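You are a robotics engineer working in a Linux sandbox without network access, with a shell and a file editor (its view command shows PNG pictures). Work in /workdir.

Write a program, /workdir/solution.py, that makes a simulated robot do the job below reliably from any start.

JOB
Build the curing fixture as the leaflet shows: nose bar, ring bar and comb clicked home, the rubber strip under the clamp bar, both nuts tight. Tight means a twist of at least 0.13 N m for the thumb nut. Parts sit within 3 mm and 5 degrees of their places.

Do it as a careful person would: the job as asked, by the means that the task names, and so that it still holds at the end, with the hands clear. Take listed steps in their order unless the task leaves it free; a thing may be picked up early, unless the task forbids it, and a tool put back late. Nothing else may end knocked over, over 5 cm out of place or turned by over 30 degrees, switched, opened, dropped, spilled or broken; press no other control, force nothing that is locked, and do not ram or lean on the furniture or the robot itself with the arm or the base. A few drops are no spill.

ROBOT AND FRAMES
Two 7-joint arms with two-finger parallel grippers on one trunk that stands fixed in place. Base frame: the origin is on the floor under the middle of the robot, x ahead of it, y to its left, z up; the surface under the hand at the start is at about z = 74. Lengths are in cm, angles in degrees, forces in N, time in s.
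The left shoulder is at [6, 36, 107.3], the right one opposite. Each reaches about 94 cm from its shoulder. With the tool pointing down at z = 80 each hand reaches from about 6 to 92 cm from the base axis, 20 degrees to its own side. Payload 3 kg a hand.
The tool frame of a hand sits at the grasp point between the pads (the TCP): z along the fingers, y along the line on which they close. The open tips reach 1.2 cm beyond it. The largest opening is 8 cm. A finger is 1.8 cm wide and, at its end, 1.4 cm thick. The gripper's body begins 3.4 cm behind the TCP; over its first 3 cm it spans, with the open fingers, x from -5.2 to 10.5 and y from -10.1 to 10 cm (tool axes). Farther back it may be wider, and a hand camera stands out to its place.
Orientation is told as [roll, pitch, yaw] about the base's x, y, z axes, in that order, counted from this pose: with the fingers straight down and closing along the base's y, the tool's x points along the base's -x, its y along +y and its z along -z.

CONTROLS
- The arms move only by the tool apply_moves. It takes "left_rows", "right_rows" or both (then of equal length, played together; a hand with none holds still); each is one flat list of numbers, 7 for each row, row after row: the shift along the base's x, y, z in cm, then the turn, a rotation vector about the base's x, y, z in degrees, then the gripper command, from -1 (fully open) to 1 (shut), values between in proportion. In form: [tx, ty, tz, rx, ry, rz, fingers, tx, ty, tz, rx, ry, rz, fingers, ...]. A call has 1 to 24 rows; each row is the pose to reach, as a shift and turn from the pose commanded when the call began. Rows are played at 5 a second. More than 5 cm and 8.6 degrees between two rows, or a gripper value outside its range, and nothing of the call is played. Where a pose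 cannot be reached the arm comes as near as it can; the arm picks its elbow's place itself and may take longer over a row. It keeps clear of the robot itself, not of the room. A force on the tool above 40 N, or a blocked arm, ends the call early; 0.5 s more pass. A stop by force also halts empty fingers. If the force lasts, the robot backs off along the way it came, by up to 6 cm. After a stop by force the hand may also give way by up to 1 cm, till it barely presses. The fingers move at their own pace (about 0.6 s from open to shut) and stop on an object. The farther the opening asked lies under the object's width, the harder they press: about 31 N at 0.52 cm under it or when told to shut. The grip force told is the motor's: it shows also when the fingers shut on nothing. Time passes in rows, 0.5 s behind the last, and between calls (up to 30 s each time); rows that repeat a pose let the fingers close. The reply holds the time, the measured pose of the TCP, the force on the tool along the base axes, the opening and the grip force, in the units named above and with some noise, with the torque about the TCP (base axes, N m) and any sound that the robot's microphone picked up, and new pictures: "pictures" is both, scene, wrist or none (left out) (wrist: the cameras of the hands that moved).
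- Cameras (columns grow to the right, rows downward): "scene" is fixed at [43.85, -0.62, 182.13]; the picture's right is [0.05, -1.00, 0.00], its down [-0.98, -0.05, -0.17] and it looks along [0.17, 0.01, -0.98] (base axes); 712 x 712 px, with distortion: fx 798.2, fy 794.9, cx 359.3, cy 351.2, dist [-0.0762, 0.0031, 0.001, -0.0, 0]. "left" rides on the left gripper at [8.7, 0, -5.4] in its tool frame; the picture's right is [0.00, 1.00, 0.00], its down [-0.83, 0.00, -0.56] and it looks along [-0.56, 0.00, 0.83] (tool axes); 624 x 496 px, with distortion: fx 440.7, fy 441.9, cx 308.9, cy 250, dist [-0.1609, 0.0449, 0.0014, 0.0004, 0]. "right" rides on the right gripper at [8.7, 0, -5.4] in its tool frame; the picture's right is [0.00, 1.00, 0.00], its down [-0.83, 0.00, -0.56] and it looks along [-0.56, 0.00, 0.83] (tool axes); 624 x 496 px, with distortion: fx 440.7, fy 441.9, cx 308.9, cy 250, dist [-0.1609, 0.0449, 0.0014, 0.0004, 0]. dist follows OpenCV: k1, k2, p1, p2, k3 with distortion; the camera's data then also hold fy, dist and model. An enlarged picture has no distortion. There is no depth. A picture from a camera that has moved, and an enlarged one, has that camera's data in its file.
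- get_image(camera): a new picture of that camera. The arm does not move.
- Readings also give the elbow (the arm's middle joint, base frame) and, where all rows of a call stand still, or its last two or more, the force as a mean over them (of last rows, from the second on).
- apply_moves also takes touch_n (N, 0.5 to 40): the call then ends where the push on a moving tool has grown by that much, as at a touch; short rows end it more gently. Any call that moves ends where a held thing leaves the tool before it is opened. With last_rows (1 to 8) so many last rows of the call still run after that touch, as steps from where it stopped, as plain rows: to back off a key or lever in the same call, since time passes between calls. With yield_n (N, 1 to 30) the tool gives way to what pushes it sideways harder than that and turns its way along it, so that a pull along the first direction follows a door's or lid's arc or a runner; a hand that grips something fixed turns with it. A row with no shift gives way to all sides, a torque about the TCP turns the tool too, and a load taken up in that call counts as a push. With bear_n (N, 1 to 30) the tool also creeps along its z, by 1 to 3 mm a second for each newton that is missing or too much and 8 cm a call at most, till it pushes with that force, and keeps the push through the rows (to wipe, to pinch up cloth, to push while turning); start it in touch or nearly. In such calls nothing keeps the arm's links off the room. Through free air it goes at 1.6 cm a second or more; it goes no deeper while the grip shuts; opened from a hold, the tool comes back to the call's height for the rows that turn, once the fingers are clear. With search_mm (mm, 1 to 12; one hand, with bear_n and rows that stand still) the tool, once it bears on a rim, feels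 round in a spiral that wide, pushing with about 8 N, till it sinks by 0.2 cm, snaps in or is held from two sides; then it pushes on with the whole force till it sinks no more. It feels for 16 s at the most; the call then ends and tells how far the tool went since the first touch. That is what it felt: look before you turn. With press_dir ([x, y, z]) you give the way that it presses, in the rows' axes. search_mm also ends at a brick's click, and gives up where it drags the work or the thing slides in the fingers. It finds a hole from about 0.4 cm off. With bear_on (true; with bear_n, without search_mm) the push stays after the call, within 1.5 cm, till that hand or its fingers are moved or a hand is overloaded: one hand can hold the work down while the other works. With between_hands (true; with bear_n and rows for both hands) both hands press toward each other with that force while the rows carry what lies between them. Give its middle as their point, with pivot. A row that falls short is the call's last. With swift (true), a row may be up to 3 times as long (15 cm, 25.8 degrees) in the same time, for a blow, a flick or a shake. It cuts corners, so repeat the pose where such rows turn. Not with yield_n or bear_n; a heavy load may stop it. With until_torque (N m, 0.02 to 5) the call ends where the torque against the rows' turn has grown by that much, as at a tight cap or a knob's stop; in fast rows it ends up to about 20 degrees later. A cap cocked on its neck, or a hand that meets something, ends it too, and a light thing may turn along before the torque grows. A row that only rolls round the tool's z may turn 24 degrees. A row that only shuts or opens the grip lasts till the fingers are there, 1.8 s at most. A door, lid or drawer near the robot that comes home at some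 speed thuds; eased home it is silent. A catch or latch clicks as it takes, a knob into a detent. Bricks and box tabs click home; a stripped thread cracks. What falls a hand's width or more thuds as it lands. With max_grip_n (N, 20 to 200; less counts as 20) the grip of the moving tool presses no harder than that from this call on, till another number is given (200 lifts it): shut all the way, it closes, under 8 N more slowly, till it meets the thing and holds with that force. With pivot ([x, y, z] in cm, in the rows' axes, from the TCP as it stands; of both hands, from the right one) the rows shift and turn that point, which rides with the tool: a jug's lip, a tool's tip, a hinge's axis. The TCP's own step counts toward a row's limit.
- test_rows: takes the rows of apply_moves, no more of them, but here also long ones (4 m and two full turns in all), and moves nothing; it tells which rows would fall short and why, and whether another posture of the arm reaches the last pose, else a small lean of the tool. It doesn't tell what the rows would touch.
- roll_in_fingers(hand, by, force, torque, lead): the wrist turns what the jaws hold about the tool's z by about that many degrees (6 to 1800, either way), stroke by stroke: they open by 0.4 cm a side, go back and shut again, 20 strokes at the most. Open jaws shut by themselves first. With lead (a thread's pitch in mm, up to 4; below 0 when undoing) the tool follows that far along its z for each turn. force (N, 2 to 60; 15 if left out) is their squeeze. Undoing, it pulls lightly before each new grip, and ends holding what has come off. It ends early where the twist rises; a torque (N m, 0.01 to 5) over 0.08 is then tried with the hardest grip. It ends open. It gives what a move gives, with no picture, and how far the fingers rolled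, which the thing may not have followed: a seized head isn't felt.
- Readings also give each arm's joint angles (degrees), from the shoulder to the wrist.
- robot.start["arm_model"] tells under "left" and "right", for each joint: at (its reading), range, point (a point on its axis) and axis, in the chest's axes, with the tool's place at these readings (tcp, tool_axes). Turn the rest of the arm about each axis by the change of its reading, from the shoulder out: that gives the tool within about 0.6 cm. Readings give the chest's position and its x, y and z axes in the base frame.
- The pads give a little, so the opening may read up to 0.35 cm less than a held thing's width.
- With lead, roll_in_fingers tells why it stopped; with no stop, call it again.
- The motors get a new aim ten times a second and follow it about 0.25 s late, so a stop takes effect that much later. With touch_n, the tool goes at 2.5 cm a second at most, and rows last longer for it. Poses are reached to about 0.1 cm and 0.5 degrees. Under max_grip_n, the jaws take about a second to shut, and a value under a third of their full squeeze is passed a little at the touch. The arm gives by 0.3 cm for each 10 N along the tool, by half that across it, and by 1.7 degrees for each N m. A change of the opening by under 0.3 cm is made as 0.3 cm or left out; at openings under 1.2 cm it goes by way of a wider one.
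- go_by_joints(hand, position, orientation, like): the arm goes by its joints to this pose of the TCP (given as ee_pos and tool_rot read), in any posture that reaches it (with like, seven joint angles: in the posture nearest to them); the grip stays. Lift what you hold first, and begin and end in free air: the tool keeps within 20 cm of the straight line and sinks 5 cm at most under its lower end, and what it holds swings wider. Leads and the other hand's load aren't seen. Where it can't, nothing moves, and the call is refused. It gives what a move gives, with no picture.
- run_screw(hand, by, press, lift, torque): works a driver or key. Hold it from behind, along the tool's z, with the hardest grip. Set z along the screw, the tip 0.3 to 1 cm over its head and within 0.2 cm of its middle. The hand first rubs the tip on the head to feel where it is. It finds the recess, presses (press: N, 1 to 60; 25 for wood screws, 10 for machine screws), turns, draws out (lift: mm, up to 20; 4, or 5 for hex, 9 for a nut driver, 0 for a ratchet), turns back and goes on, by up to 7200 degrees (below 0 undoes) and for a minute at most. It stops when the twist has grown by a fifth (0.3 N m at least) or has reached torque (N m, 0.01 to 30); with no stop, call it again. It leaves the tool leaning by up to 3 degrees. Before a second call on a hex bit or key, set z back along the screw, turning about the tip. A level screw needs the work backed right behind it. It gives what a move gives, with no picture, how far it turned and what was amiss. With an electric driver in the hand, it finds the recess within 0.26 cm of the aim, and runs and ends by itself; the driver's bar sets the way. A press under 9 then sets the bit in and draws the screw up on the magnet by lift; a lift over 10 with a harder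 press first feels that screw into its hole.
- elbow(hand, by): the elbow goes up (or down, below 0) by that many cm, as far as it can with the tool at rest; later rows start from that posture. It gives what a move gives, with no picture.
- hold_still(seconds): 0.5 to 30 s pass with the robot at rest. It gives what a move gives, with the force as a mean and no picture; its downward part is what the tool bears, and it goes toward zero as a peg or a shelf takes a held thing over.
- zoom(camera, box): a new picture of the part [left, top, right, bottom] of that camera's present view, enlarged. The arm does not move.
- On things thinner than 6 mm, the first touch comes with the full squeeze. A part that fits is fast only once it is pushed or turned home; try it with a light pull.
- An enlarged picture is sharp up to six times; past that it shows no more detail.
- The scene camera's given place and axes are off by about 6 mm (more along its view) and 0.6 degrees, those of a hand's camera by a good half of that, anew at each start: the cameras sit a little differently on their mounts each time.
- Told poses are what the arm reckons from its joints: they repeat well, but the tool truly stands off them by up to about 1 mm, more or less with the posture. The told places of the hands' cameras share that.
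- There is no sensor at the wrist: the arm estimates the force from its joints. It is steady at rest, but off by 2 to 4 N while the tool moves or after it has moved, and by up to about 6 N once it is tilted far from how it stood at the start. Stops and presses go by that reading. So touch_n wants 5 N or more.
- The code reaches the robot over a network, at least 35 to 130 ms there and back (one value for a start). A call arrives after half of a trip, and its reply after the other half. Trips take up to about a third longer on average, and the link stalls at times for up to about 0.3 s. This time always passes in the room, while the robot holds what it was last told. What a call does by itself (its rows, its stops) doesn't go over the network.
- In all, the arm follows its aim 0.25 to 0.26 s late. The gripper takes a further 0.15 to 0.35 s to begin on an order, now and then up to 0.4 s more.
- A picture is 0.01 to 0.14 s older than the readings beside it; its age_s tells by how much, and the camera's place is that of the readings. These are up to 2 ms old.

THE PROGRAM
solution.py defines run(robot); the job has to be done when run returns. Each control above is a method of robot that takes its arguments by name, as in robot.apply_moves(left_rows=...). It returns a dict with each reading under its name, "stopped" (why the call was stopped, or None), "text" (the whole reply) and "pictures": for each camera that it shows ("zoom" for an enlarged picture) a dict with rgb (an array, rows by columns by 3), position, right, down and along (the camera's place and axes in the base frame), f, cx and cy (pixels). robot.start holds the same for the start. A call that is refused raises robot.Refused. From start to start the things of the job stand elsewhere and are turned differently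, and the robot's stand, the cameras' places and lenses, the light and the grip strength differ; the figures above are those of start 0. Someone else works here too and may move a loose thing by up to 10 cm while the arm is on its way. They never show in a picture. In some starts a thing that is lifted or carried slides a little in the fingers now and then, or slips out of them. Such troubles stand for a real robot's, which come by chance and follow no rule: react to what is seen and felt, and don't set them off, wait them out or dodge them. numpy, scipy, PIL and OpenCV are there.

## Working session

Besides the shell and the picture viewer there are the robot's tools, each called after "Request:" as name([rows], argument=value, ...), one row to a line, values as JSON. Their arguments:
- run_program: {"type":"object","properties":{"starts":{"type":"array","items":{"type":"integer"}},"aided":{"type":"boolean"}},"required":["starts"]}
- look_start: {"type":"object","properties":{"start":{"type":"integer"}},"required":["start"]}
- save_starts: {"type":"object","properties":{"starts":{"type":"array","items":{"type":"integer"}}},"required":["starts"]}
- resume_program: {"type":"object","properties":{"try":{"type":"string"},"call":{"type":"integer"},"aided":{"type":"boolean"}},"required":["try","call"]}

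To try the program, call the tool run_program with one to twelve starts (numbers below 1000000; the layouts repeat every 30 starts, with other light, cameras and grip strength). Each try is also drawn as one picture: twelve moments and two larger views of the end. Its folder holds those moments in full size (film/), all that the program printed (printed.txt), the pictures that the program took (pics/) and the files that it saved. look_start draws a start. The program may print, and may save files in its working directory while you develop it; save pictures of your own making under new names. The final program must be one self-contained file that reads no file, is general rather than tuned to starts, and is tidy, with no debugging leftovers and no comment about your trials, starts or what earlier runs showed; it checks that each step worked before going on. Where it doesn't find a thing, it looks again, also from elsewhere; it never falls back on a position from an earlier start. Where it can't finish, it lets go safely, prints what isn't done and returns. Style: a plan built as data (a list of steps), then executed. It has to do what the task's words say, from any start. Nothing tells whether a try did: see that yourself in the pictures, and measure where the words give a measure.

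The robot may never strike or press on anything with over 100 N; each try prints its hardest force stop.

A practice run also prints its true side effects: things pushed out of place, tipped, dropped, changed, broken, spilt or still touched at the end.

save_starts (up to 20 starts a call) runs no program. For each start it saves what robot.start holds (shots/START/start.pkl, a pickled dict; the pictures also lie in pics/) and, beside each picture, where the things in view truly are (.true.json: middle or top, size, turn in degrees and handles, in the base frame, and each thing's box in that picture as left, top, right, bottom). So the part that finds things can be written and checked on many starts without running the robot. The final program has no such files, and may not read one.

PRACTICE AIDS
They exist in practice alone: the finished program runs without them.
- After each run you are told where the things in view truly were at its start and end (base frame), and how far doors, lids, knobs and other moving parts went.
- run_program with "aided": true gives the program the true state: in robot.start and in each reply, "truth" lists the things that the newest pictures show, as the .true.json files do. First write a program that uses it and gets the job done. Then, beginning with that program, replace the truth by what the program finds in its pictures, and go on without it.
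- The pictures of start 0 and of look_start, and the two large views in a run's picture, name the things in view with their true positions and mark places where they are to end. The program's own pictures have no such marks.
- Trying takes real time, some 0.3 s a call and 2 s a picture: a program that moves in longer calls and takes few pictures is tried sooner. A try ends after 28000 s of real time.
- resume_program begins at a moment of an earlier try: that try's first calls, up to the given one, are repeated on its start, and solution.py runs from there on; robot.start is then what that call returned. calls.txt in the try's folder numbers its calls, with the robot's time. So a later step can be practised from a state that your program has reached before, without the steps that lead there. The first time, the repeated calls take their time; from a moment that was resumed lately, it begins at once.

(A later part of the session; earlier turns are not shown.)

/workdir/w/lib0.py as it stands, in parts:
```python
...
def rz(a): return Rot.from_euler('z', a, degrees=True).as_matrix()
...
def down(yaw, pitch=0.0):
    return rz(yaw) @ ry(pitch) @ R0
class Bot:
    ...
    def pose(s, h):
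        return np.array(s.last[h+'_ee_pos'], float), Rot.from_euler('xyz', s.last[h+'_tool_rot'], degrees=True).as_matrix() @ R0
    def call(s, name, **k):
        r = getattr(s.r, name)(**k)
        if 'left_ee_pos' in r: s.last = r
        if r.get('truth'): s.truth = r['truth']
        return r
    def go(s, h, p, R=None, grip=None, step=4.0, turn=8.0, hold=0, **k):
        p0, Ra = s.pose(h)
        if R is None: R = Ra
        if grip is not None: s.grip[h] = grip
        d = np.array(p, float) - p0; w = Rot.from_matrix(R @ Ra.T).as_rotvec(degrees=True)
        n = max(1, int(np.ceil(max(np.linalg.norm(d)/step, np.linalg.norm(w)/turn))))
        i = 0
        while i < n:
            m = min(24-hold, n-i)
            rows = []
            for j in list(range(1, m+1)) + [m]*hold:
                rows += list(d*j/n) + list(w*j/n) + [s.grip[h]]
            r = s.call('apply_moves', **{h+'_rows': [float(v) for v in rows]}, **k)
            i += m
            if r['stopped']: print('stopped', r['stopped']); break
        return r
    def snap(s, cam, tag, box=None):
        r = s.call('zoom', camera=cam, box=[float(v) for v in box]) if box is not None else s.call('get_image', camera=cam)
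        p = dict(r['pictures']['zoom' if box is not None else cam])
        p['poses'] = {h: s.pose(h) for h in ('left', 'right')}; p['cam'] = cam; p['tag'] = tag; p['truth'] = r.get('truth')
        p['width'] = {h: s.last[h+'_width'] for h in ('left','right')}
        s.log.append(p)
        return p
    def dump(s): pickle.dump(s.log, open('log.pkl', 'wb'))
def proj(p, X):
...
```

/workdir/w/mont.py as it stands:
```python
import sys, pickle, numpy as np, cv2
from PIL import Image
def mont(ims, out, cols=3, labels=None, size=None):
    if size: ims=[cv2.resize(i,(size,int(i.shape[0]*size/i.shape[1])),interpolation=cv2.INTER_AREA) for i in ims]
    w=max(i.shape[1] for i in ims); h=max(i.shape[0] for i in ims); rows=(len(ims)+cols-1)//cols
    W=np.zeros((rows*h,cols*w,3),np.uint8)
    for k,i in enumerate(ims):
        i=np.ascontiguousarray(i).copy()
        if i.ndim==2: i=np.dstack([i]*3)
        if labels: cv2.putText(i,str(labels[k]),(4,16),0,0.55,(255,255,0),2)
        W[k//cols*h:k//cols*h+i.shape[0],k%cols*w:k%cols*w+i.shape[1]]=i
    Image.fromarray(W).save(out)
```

View /workdir/w/a.png

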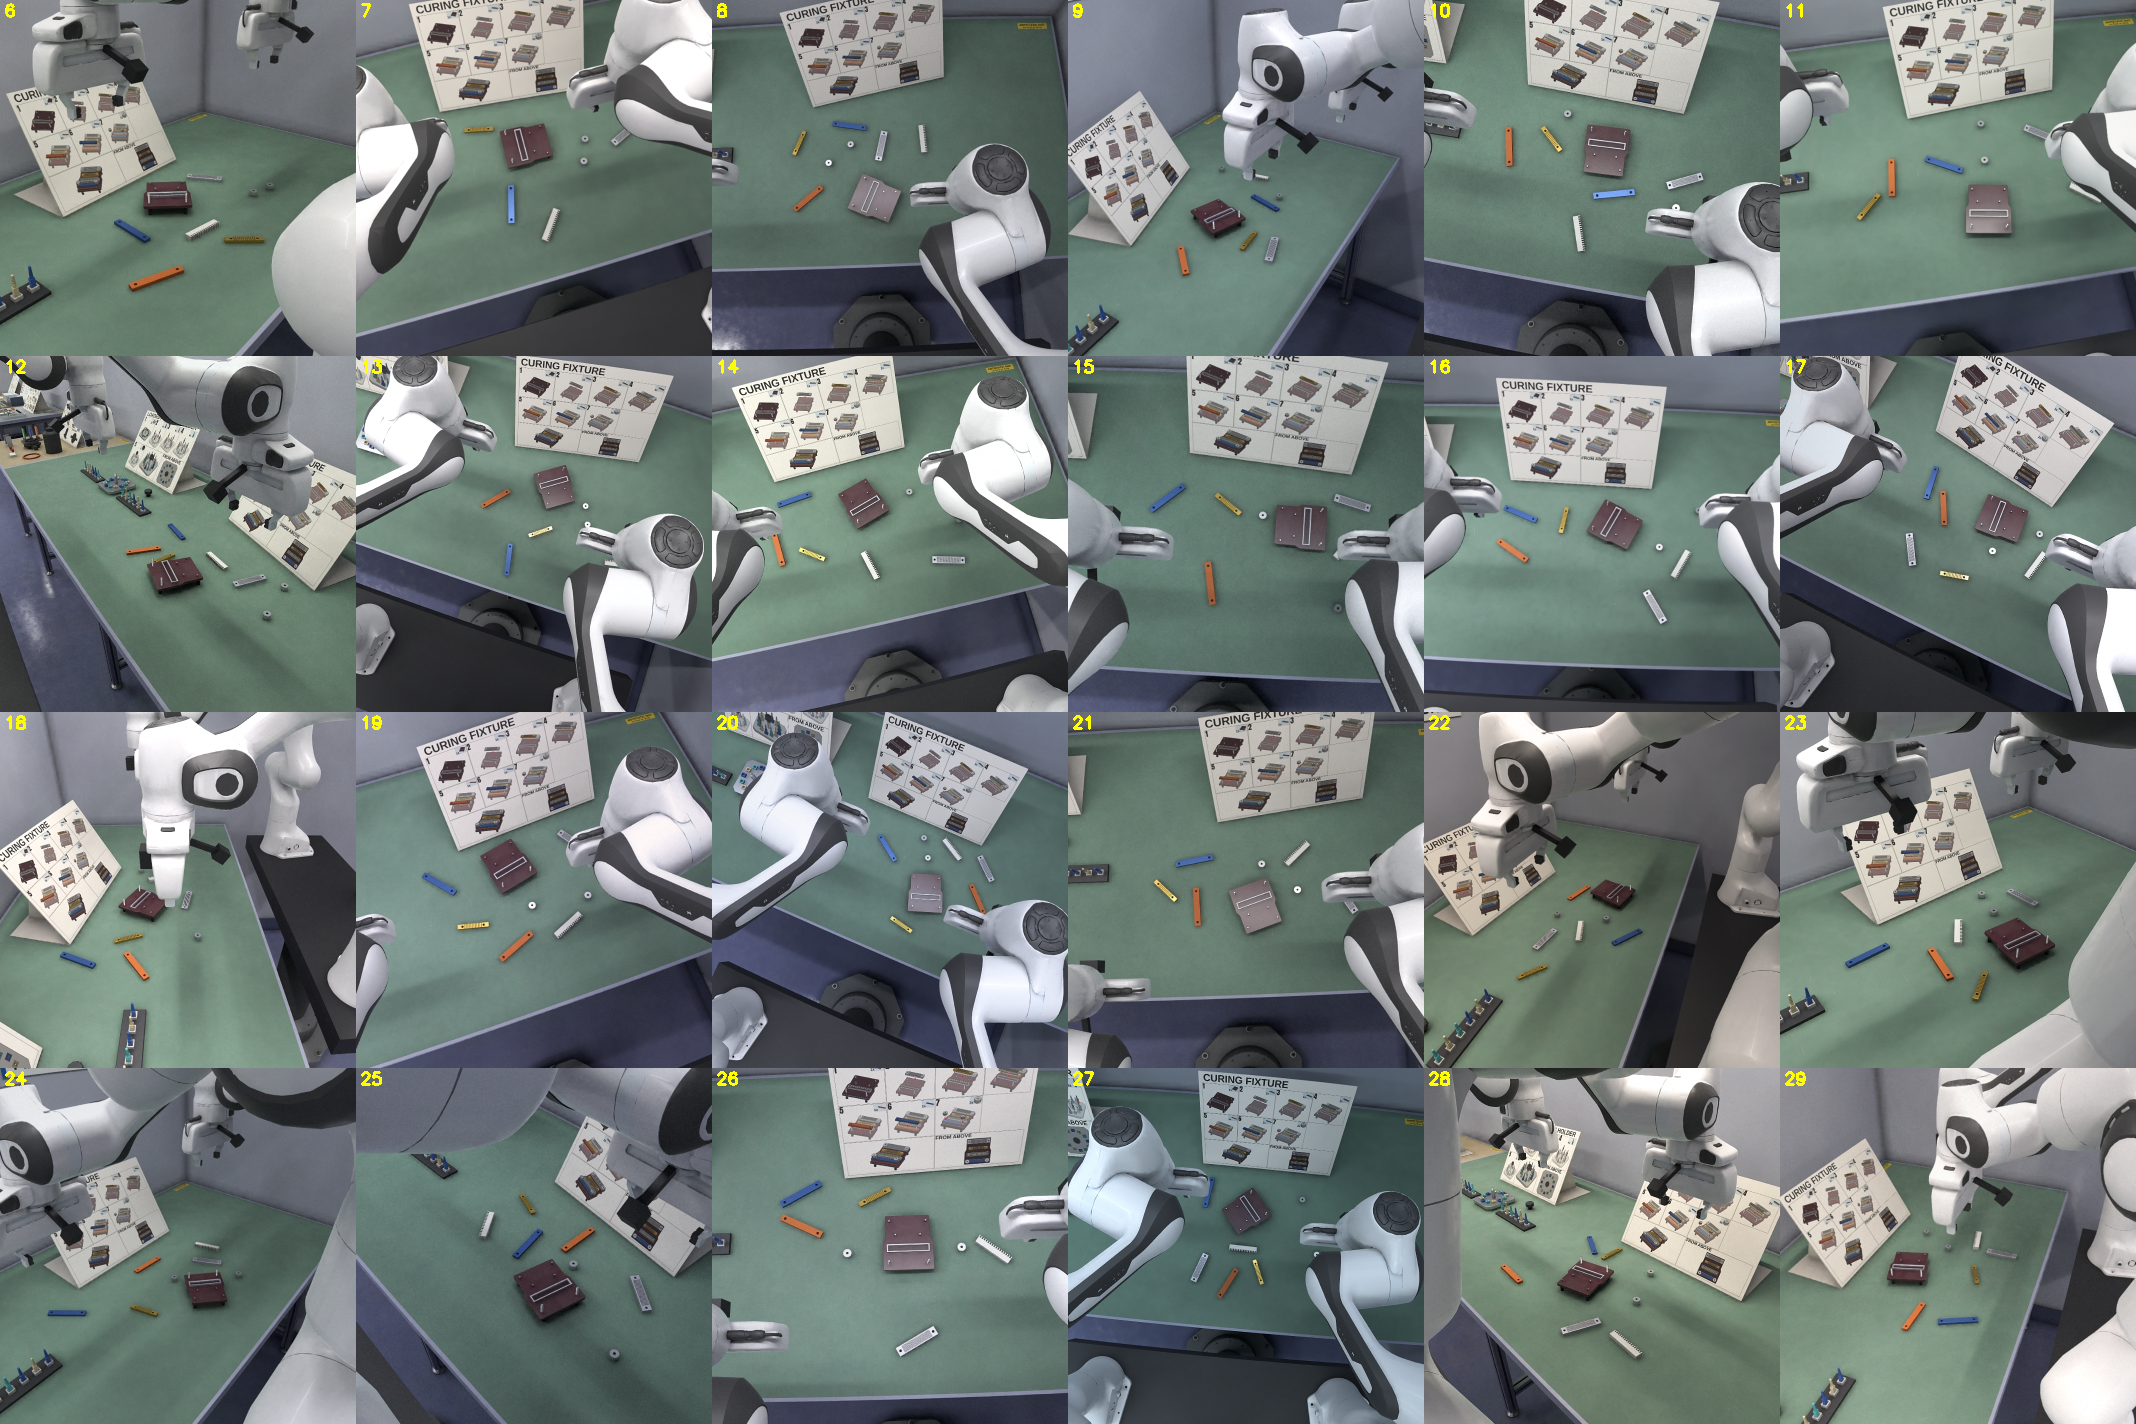

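```bash
cd /workdir; cat > w/ba0.py <<'EOF'
import sys; sys.path.insert(0,'w')
from mont import *
from lib0 import *
from scipy.optimize import least_squares
L={p['tag']:p for p in pickle.load(open('runs/004_start1/log.pkl','rb'))}
# plate frame: X along bars, nose at +Y. yaw -170: +X = -x base = top of picture in plate_top
obs={'plate_topz':((0,0),dict(n1=(136,123),n0=(137,395),r1=(247,170),r0=(246,353),s1=(481,113),s0=(471,425),p11=(322,104),p10=(382,105),p00=(377,418),p01=(318,417),k1=(304,78),k0=(303,439),j1=(267,97),j0=(266,419))),
'plate_az':((624,0),dict(n1=(718,137),n0=(763,390),r1=(859,188),r0=(870,357),s1=(1148,165),s0=(1098,440),p11=(947,113),p10=(1025,113),p00=(1003,405),p01=(945,404),k1=(927,70),k0=(927,409),j1=(876,93),j0=(890,396))),
'plate_bz':((1248,0),dict(n0=(1377,105),n1=(1732,108),r0=(1445,225),r1=(1662,227),s0=(1402,448),s1=(1704,452),p01=(1381,291),p11=(1726,293),p10=(1721,343),p00=(1387,341),k0=(1351,262),k1=(1756,264),j0=(1367,225),j1=(1741,227))),
'plate_cz':((0,497),dict(n0=(120,680),n1=(492,681),r0=(197,756),r1=(416,757),s0=(166,910),s1=(448,911),p01=(134,792),p11=(480,793),p10=(471,823),p00=(142,822),k0=(101,762),k1=(513,763),j0=(113,738),j1=(501,738))),
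'plate_dz':((624,497),dict(n1=(712,703),n0=(766,850),r1=(858,734),r0=(870,834),s1=(1148,767),s0=(1086,908),p11=(950,684),p10=(1031,685),p00=(999,860),p01=(944,859),k1=(928,638),j1=(872,655))),
'plate_ez':((1248,497),dict(n1=(1415,908),n0=(1688,910),r1=(1453,825),r0=(1652,827),s1=(1347,644),s0=(1756,647),p10=(1364,700),p00=(1741,702),p01=(1733,761),p11=(1372,758),k1=(1349,761),k0=(1757,765),j1=(1377,797),j0=(1728,801)))}
names='nx ny nz rx ry sx sy sz px py0 py1 pz kx ky jx jy top'.split()
g0=np.array([4.05,4.9,.7,2.7,1.65,4.2,-4.7,2.6,4.65,-2.3,-.5,.6,5.5,0,4.85,1.1,76.6])
def pts(g):
    G=dict(zip(names,g)); o={}
    for i,s in (('0',-1),('1',1)):
        o['n'+i]=(s*G['nx'],G['ny'],G['nz']); o['r'+i]=(s*G['rx'],G['ry'],G['nz']); o['s'+i]=(s*G['sx'],G['sy'],G['sz'])
        o['p'+i+'0']=(s*G['px'],G['py0'],G['pz']); o['p'+i+'1']=(s*G['px'],G['py1'],G['pz'])
        o['k'+i]=(s*G['kx'],G['ky'],0); o['j'+i]=(s*G['jx'],G['jy'],0)
    return o,G
def fixcam(p,d):
    q=dict(p); M=np.array([p['right'],p['down'],p['along']])
    q['position']=p['position']+M.T@d[:3]; M=Rot.from_rotvec(d[3:],degrees=True).as_matrix()@M
    q['right'],q['down'],q['along']=M; return q
def res(x):
    o,G=pts(x[9:]); r=[]
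    for t,(off,d) in obs.items():
        c=fixcam(L[t],x[3:9])
        for k,u in d.items():
            X=rz(x[2])@np.array(o[k])+[x[0],x[1],G['top']]
            r+=list(proj(c,X)[0]-(np.array(u)-off))
    return np.r_[r,G['ky']*100,x[3:9]]
s=least_squares(res,np.r_[50.5,-3.4,-170,np.zeros(6),g0],loss='soft_l1')
print(s.x[:9].round(3),{k:round(v,3) for k,v in zip(names,s.x[9:])},np.std(s.fun))
EOF
python3 w/ba0.py
```

```text
[ 5.05030e+01 -3.45200e+00 -1.70624e+02  2.93000e-01 -3.69000e-01
 -1.55000e-01 -1.60000e-02  3.32000e-01 -2.40000e-02] {'nx': np.float64(4.003), 'ny': np.float64(4.808), 'nz': np.float64(0.7), 'rx': np.float64(2.696), 'ry': np.float64(1.621), 'sx': np.float64(4.2), 'sy': np.float64(-4.672), 'sz': np.float64(2.378), 'px': np.float64(4.618), 'py0': np.float64(-2.252), 'py1': np.float64(-0.509), 'pz': np.float64(0.612), 'kx': np.float64(5.447), 'ky': np.float64(0.0), 'jx': np.float64(4.869), 'jy': np.float64(1.185), 'top': np.float64(76.708)} 1.082296482114746
```

```bash
cd /workdir; cat w/lib0.py > solution.py; cat >> solution.py <<'EOF'
def run(robot):
    b = Bot(robot)
    cam = robot.start['pictures']['scene']
    b.go('right', [50, -35, 108])
    p = np.array([50, 30, 102.0])
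    v = p - cam['position']; az = np.degrees(np.arctan2(v[1], v[0]))
    for tag, yaw, g in (('front', az, 1), ('front_open', az, -1), ('side', az+90, 0)):
        r = b.go('left', p, down(yaw), grip=g, hold=5)
        print(r['text'])
        u = proj(cam, p + [0, 0, 1.5])[0]
        b.snap('scene', tag+'_f', [u[0]-60, u[1]-60, u[0]+60, u[1]+60])
        u = proj(cam, p + [0, 0, 9])[0]
        b.snap('scene', tag+'_b', [u[0]-160, max(0,u[1]-160), u[0]+160, u[1]+160])
    for g in (-1, -0.5, 0, 0.5, 0.6, 0.7, 0.8, 1):
        r = b.go('left', p, grip=g, hold=5)
        print(g, r['left_width'], r['left_grasp_force'], r['time'])
        b.snap('left', f'g{g}')
    b.dump()
EOF
```

```text
(no output)
```

Request:
run_program(starts=[2])

```text
start 2: the program ran to its end; ended at 29 s after 26 calls; force stops 0; side effects: none; picture: runs/005_start2/film.png
truly, at the start (base frame, cm): fixture plate middle [51.1, 32.0, 76.6], turned 67.0 degrees; rubber strip middle [62.8, 19.1, 74.4], turned 14.0 degrees; clamp bar middle [50.9, 3.7, 74.4], turned 57.0 degrees; slotted nose bar middle [71.4, -21.5, 74.4], turned -165.0 degrees; brass ring bar middle [49.8, 13.8, 74.4], turned -157.0 degrees; cord comb middle [60.0, -6.9, 74.5], turned -55.0 degrees; thumb nut middle [61.8, 29.9, 74.7], turned 119.0 degrees; thumb nut middle [67.7, 7.6, 74.7], turned -28.0 degrees; leaflet middle [82.9, 10.8, 87.3], turned -89.0 degrees; blue connector middle [59.0, 48.0, 77.2], turned -90.0 degrees; beige connector middle [59.0, 51.2, 77.2], turned -90.0 degrees; blue connector middle [59.0, 54.4, 77.2], turned -90.0 degrees; teal connector middle [59.0, 57.6, 77.2], turned -90.0 degrees; connector rack middle [59.0, 56.0, 74.8], turned -90.0 degrees; beige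 connector middle [59.0, 60.8, 77.2], turned -90.0 degrees; teal connector middle [59.0, 64.0, 77.2], turned -90.0 degrees
truly, at the end (base frame, cm): fixture plate middle [51.1, 32.0, 76.6], turned 67.0 degrees; rubber strip middle [62.8, 19.1, 74.4], turned 14.0 degrees; clamp bar middle [50.9, 3.7, 74.4], turned 57.0 degrees; slotted nose bar middle [71.4, -21.5, 74.4], turned -165.0 degrees; brass ring bar middle [49.8, 13.8, 74.4], turned -157.0 degrees; cord comb middle [60.0, -6.9, 74.5], turned -55.0 degrees; thumb nut middle [61.8, 29.9, 74.7], turned 119.0 degrees; thumb nut middle [67.7, 7.6, 74.7], turned -28.0 degrees; blue connector middle [59.0, 48.0, 77.2], turned -90.0 degrees; beige connector middle [59.0, 51.2, 77.2], turned -90.0 degrees; blue connector middle [59.0, 54.4, 77.2], turned -90.0 degrees; teal connector middle [59.0, 57.6, 77.2], turned -90.0 degrees; connector rack middle [59.0, 56.0, 74.8], turned -90.0 degrees; beige connector middle [59.0, 60.8, 77.2], turned -90.0 degrees; leaflet middle [82.9, 10.8, 87.3], turned -89.0 degrees; teal connector middle [59.0, 64.0, 77.2], turned -90.0 degrees
1]
left_tool_rot: [-0.2, 0.1, -61.1]
left_force: [-0.5, 0.1, -0.5]
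left_mean force: [-0.53, 0.23, -0.46]
left_wrist_torque: [-0.17, 0.02, -0.13]
left_width: 0.0
left_grasp_force: 28.1
left_joint angles: [14.5, -14.1, -6.7, 142.1, -2.0, 52.1, -51.9]
left_elbow: [6.5, 36.89, 139.88]
right_ee_pos: [49.98, -35.0, 107.98]
right_tool_rot: [0.0, 0.0, 0.0]
right_force: [0.6, 0.8, -0.7]
right_mean force: [0.6, 0.81, -0.58]
right_wrist_torque: [-0.12, 0.17, 0.04]
right_width: 8.0
right_grasp_force: 0.1
right_joint angles: [9.6, -19.1, -7.7, 137.6, -2.9, 61.4, 3.7]
right_elbow: [3.6, -37.5, 139.81]
left joints allow a turn about the tool's z of: [160.0, -180.0]
chest position: [-0.01, -0.0, 107.32]
chest axes: [[1.0, 0.0, 0.0], [0.0, 1.0, 0.0], [0.0, 0.0, 1.0]]
time: 7.7
left_ee_pos: [49.99, 29.96, 102.01]
left_tool_rot: [0.2, 0.1, -61.5]
left_force: [-0.6, 0.2, -0.2]
left_mean force: [-0.9, 0.11, -0.2]
left_wrist_torque: [-0.05, 0.02, -0.03]
left_width: 7.96
left_grasp_force: 0.1
left_joint angles: [14.6, -14.2, -6.6, 142.3, -2.3, 51.7, -51.9]
left_elbow: [6.41, 36.93, 139.88]
right_ee_pos: [49.98, -34.99, 107.98]
right_tool_rot: [0.0, 0.0, 0.0]
right_force: [1.2, 0.6, -1.0]
right_mean force: [1.07, 0.6, -0.83]
right_wrist_torque: [-0.05, 0.23, 0.03]
right_width: 8.0
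right_grasp_force: 0.0
right_joint angles: [9.6, -19.1, -7.7, 137.6, -2.9, 61.4, 3.7]
right_elbow: [3.6, -37.5, 139.81]
left joints allow a turn about the tool's z of: [160.0, -180.0]
chest position: [-0.01, -0.0, 107.32]
chest axes: [[1.0, 0.0, 0.0], [0.0, 1.0, 0.0], [0.0, 0.0, 1.0]]
time: 11.8
left_ee_pos: [50.0, 30.01, 102.01]
left_tool_rot: [0.2, -0.1, 28.7]
left_force: [-1.3, 0.5, 0.5]
left_mean force: [-1.19, 0.46, 0.5]
left_wrist_torque: [-0.22, -0.09, -0.14]
left_width: 3.96
left_grasp_force: 0.1
left_joint angles: [4.3, -14.1, 3.5, 142.2, 0.8, 51.9, 35.9]
left_elbow: [6.3, 35.49, 139.99]
right_ee_pos: [49.97, -35.0, 107.98]
right_tool_rot: [0.0, 0.0, 0.0]
right_force: [1.3, 0.6, -0.9]
right_mean force: [1.24, 0.6, -0.96]
right_wrist_torque: [-0.05, 0.24, 0.04]
right_width: 8.0
right_grasp_force: 0.0
right_joint angles: [9.6, -19.1, -7.7, 137.6, -2.9, 61.4, 3.7]
right_elbow: [3.6, -37.5, 139.81]
left joints allow a turn about the tool's z of: [250.0, -90.0]
chest position: [-0.01, -0.0, 107.32]
chest axes: [[1.0, 0.0, 0.0], [0.0, 1.0, 0.0], [0.0, 0.0, 1.0]]
-1 7.96 0.0 14.3
-0.5 5.96 0.0 16.5
0 3.96 0.0 19.0
0.5 1.96 0.0 21.0
0.6 1.56 0.0 22.8
0.7 1.15 0.1 24.6
0.8 0.72 0.0 26.4
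1 0.0 26.4 28.4
```

```bash
cd /workdir; cat > w/t.py <<'EOF'
import sys; sys.path.insert(0,'w')
from mont import *
from lib0 import *
L=pickle.load(open('runs/005_start2/log.pkl','rb'))
out=[]
for p in L[:6]:
    pos,R=p['poses']['left']
    ax=0 if p['tag'].startswith('side') else 1
    half=6 if p['tag'].endswith('_f') else 16; z0=-2.5 if half==6 else -9
    n=700; g=(np.arange(n)+.5)/n*2*half-half
    A,B=np.meshgrid(g,g+z0)
    X=pos+A.reshape(-1,1)*R[:,ax]+B.reshape(-1,1)*R[:,2]
    u=proj(p,X).astype(np.float32).reshape(n,n,2)
    im=cv2.remap(p['rgb'],u,None,cv2.INTER_LINEAR)
    im=(255*(im/255)**0.6).astype(np.uint8)
    st=1 if half==6 else 2
    for k in range(-30,30,st):
        c=int((k+half)/(2*half)*n); cv2.line(im,(c,0),(c,n),(255,0,0) if k==0 else (0,120,120),1); cv2.putText(im,str(k),(c+1,n-4),0,.4,(255,255,0),1)
        c=int((k-z0+half)/(2*half)*n); cv2.line(im,(0,c),(n,c),(255,0,0) if k==0 else (0,120,120),1); cv2.putText(im,str(k),(2,c-2),0,.4,(255,255,0),1)
    out.append(im)
mont(out[0::2]+out[1::2],'w/a.png',3)
mont([p['rgb'] for p in L[6:]],'w/b.png',4,size=450)
EOF
python3 w/t.py
```

```text
(no output)
```

View /workdir/w/a.png

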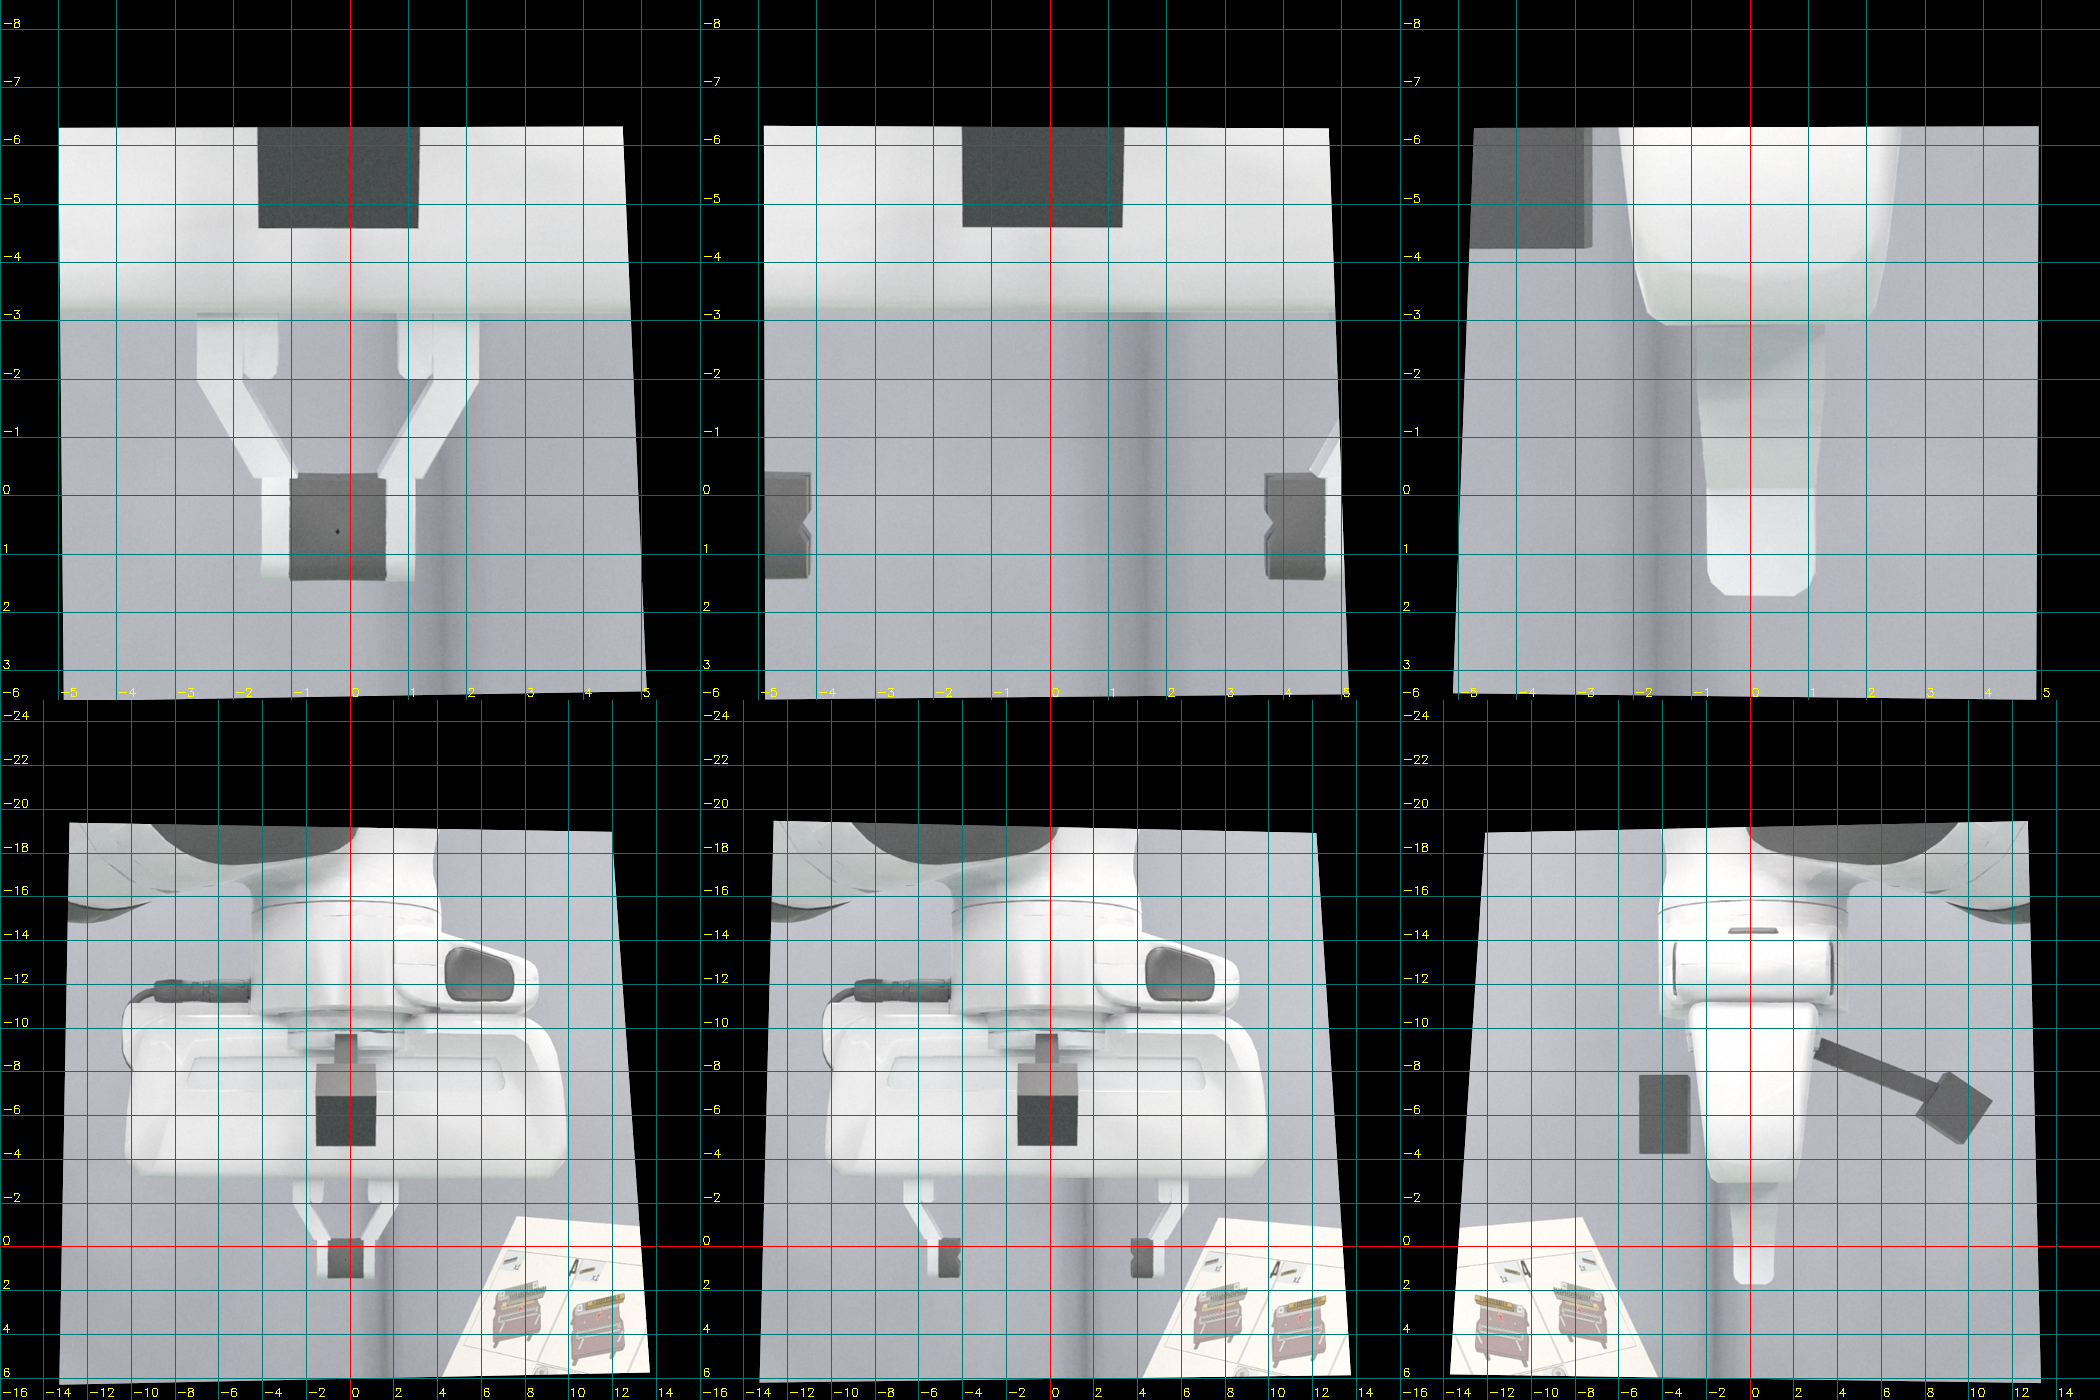

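View /workdir/w/b.png

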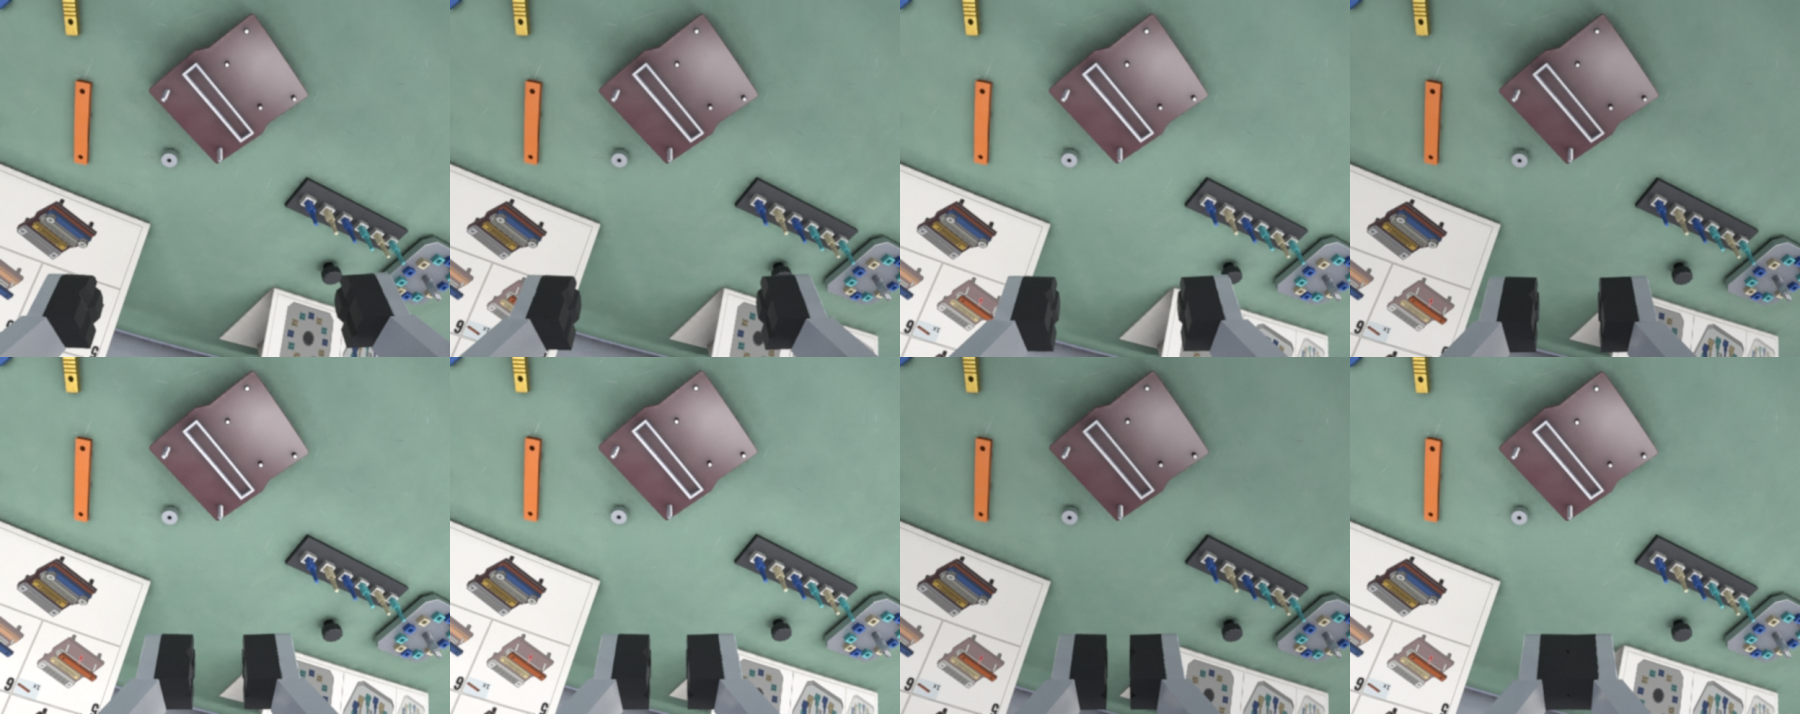

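```bash
cd /workdir; cat w/lib0.py > solution.py; cat >> solution.py <<'EOF'
def run(robot):
    b = Bot(robot); h='right'
    np.set_printoptions(precision=3, suppress=True, linewidth=150)
    p, R = b.pose(h)
    def mv(p1, R1, n, hold=0, tag=''):
        nonlocal p, R
        d = p1-p; w = Rot.from_matrix(R1@R.T).as_rotvec(degrees=True); rows=[]
        for j in list(range(1,n+1))+[n]*hold: rows += list(d*j/n)+list(w*j/n)+[-1]
        r = b.call('apply_moves', right_rows=[float(v) for v in rows]); p, R = p1, R1
        rep(tag, r)
    def rep(tag, r):
        q, Q = b.pose(h)
        print(tag, r['time'], q-p, Rot.from_matrix(Q@R.T).as_rotvec(degrees=True), r['right_force'], r['stopped'])
    mv(np.array([52,-10,84.]), down(30), 8, 0, 'big')
    for i in range(3): rep('still', b.call('hold_still', seconds=0.5))
    for d in ([.02,0,0],[.02,0,0],[.05,0,0],[-.05,0,0],[-.05,0,0],[0,.05,0],[0,.05,0],[0,-.1,0],[0,0,-.5],[0,0,-.5],[0,0,-.5],[0,0,1.5],[0,0,-1.5],[0,0,1.5]):
        mv(p+d, R, 1, 0, str(d))
    for a in (.2,.2,.5,-.2,-.2,-.5,2,-2):
        mv(p, rz(a)@R, 1, 0, f'yaw{a}')
    rep('still', b.call('hold_still', seconds=1))
    mv(np.array([70,5,84.]), down(-40), 10, 0, 'big')
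    for i in range(2): rep('still', b.call('hold_still', seconds=0.5))
    mv(p+[0,0,-2], R, 2, 0, 'down'); mv(p+[0,0,-2], R, 8, 0, 'down')
    r = robot.test_rows(right_rows=[0,0,5,0,0,0,-1, -10,0,5,0,0,-100,-1, -10,0,5,0,0,-200,-1, 10,30,5,0,0,0,-1])
    print({k:v for k,v in r.items()})
    r = robot.test_rows(right_rows=[0,0,5,0,0,0,-1, -10,0,5,0,0,100,-1])
    print({k:v for k,v in r.items()})
    r = b.call('get_image', camera='right'); print({k:v for k,v in r.items() if k!='pictures'})
    r = b.call('zoom', camera='right', box=[0,0,624,496]); print({k:v for k,v in r.items() if k!='pictures'}, {k:(v if k!='rgb' else v.shape) for k,v in r['pictures']['zoom'].items()})
    r = b.call('zoom', camera='right', box=[200,100,400,496]); print({k:(v if k!='rgb' else v.shape) for k,v in r['pictures']['zoom'].items()})
    r = b.call('hold_still', seconds=0.5); print(list(r.keys()))
EOF
```

```text
(no output)
```

Request:
run_program(starts=[1], aided=true)

```text
start 1: the program ran to its end; ended at 34 s after 38 calls; force stops 0; side effects: none; picture: runs/006_start1/film.png
truly, at the start (base frame, cm): fixture plate middle [50.5, -3.4, 76.6], turned -170.0 degrees; rubber strip middle [55.1, 11.7, 74.4], turned -110.0 degrees; clamp bar middle [62.2, 30.1, 74.4], turned -60.0 degrees; slotted nose bar middle [40.4, -17.4, 74.4], turned 145.0 degrees; brass ring bar middle [66.8, 21.8, 74.4], turned -177.0 degrees; cord comb middle [57.5, -23.4, 74.5], turned -135.0 degrees; thumb nut middle [64.2, 4.0, 74.7], turned -137.0 degrees; thumb nut middle [62.4, -0.4, 74.7], turned 53.0 degrees; blue connector middle [59.0, 43.0, 77.2], turned -90.0 degrees; beige connector middle [59.0, 46.2, 77.2], turned -90.0 degrees; blue connector middle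 [59.0, 49.4, 77.2], turned -90.0 degrees; teal connector middle [59.0, 52.6, 77.2], turned -90.0 degrees; connector rack middle [59.0, 51.0, 74.8], turned -90.0 degrees; beige connector middle [59.0, 55.8, 77.2], turned -90.0 degrees; holder knob middle [68.5, 55.0, 75.4], turned -90.0 degrees; leaflet middle [85.1, -1.2, 87.3], turned -84.0 degrees
truly, at the end (base frame, cm): fixture plate middle [50.5, -3.4, 76.6], turned -170.0 degrees; rubber strip middle [55.1, 11.7, 74.4], turned -110.0 degrees; clamp bar middle [62.2, 30.1, 74.4], turned -60.0 degrees; slotted nose bar middle [40.4, -17.4, 74.4], turned 145.0 degrees; brass ring bar middle [66.8, 21.8, 74.4], turned -177.0 degrees; thumb nut middle [64.2, 4.0, 74.7], turned -137.0 degrees; thumb nut middle [62.4, -0.4, 74.7], turned 53.0 degrees; leaflet middle [85.1, -1.2, 87.3], turned -84.0 degrees; blue connector middle [59.0, 43.0, 77.2], turned -90.0 degrees; beige connector middle [59.0, 46.2, 77.2], turned -90.0 degrees; blue connector middle [59.0, 49.4, 77.2], turned -90.0 degrees; teal connector middle [59.0, 52.6, 77.2], turned -90.0 degrees; connector rack middle [59.0, 51.0, 74.8], turned -90.0 degrees; beige connector middle [59.0, 55.8, 77.2], turned -90.0 degrees; holder knob middle [68.5, 55.0, 75.4], turned -90.0 degrees
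{'name': 'brass ring bar', 'centre': [66.8, 21.8, 74.4], 'size': [8.0, 1.2, 0.9], 'yaw': -177.0, 'tilt': 0, 'foot_top_z': [74.0, 74.9]}, {'name': 'cord comb', 'centre': [57.5, -23.4, 74.5], 'size': [8.6, 1.1, 1.8], 'yaw': -135.0, 'tilt': 90, 'foot_top_z': [74.0, 75.1]}, {'name': 'thumb nut', 'centre': [64.2, 4.0, 74.7], 'size': [1.9, 1.9, 1.4], 'yaw': -137.0, 'tilt': 0, 'foot_top_z': [74.0, 75.4]}, {'name': 'thumb nut', 'centre': [62.4, -0.4, 74.7], 'size': [1.9, 1.9, 1.4], 'yaw': 53.0, 'tilt': 0, 'foot_top_z': [74.0, 75.4]}, {'name': 'leaflet', 'centre': [85.1, -1.2, 87.3], 'size': [42.0, 19.3, 26.5], 'yaw': -84.0, 'tilt': 0, 'foot_top_z': [74.0, 100.5]}, {'name': 'blue connector', 'centre': [59.0, 43.0, 77.2], 'size': [0.9, 0.7, 4.9], 'yaw': -90.0, 'tilt': 0, 'foot_top_z': [74.8, 79.7]}, {'name': 'beige connector', 'centre': [59.0, 46.2, 77.2], 'size': [0.9, 0.7, 4.9], 'yaw': -90.0, 'tilt': 0, 'foot_top_z': [74.8, 79.7]}, {'name': 'blue connector', 'centre': [59.0, 49.4, 77.2], 'size': [0.9, 0.7, 4.9], 'yaw': -90.0, 'tilt': 0, 'foot_top_z': [74.8, 79.7]}, {'name': 'teal connector', 'centre': [59.0, 52.6, 77.2], 'size': [0.9, 0.7, 4.9], 'yaw': -90.0, 'tilt': 0, 'foot_top_z': [74.8, 79.7]}, {'name': 'connector rack', 'centre': [59.0, 51.0, 74.8], 'size': [19.6, 5.0, 1.6], 'yaw': -90.0, 'tilt': 0, 'foot_top_z': [74.0, 75.6]}, {'name': 'beige connector', 'centre': [59.0, 55.8, 77.2], 'size': [0.9, 0.7, 4.9], 'yaw': -90.0, 'tilt': 0, 'foot_top_z': [74.8, 79.7]}, {'name': 'holder knob', 'centre': [68.5, 55.0, 75.4], 'size': [3.2, 3.2, 2.8], 'yaw': -90.0, 'tilt': 0, 'foot_top_z': [74.0, 76.8]}]} {'position': array([63.33, 10.51, 85.38]), 'right': array([0.644, 0.765, 0.002]), 'down': array([ 0.633, -0.534,  0.56 ]), 'along': array([ 0.43 , -0.359, -0.828]), 'f': 386.8, 'cx':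 309.0, 'cy': 251.6, 'age_s': 0.035, 'rgb': (497, 624, 3)}
{'position': array([63.33, 10.5 , 85.38]), 'right': array([0.644, 0.765, 0.002]), 'down': array([ 0.633, -0.534,  0.56 ]), 'along': array([ 0.43 , -0.359, -0.828]), 'f': 528.2, 'cx': 323.5, 'cy': 184.8, 'age_s': 0.022, 'rgb': (497, 624, 3)}
['stopped', 'text', 'time', 'left_ee_pos', 'left_tool_rot', 'left_force', 'left_mean force', 'left_wrist_torque', 'left_width', 'left_grasp_force', 'left_joint angles', 'left_elbow', 'right_ee_pos', 'right_tool_rot', 'right_force', 'right_mean force', 'right_wrist_torque', 'right_width', 'right_grasp_force', 'right_joint angles', 'right_elbow', 'chest position', 'chest axes', 'truth', 'pictures']
```

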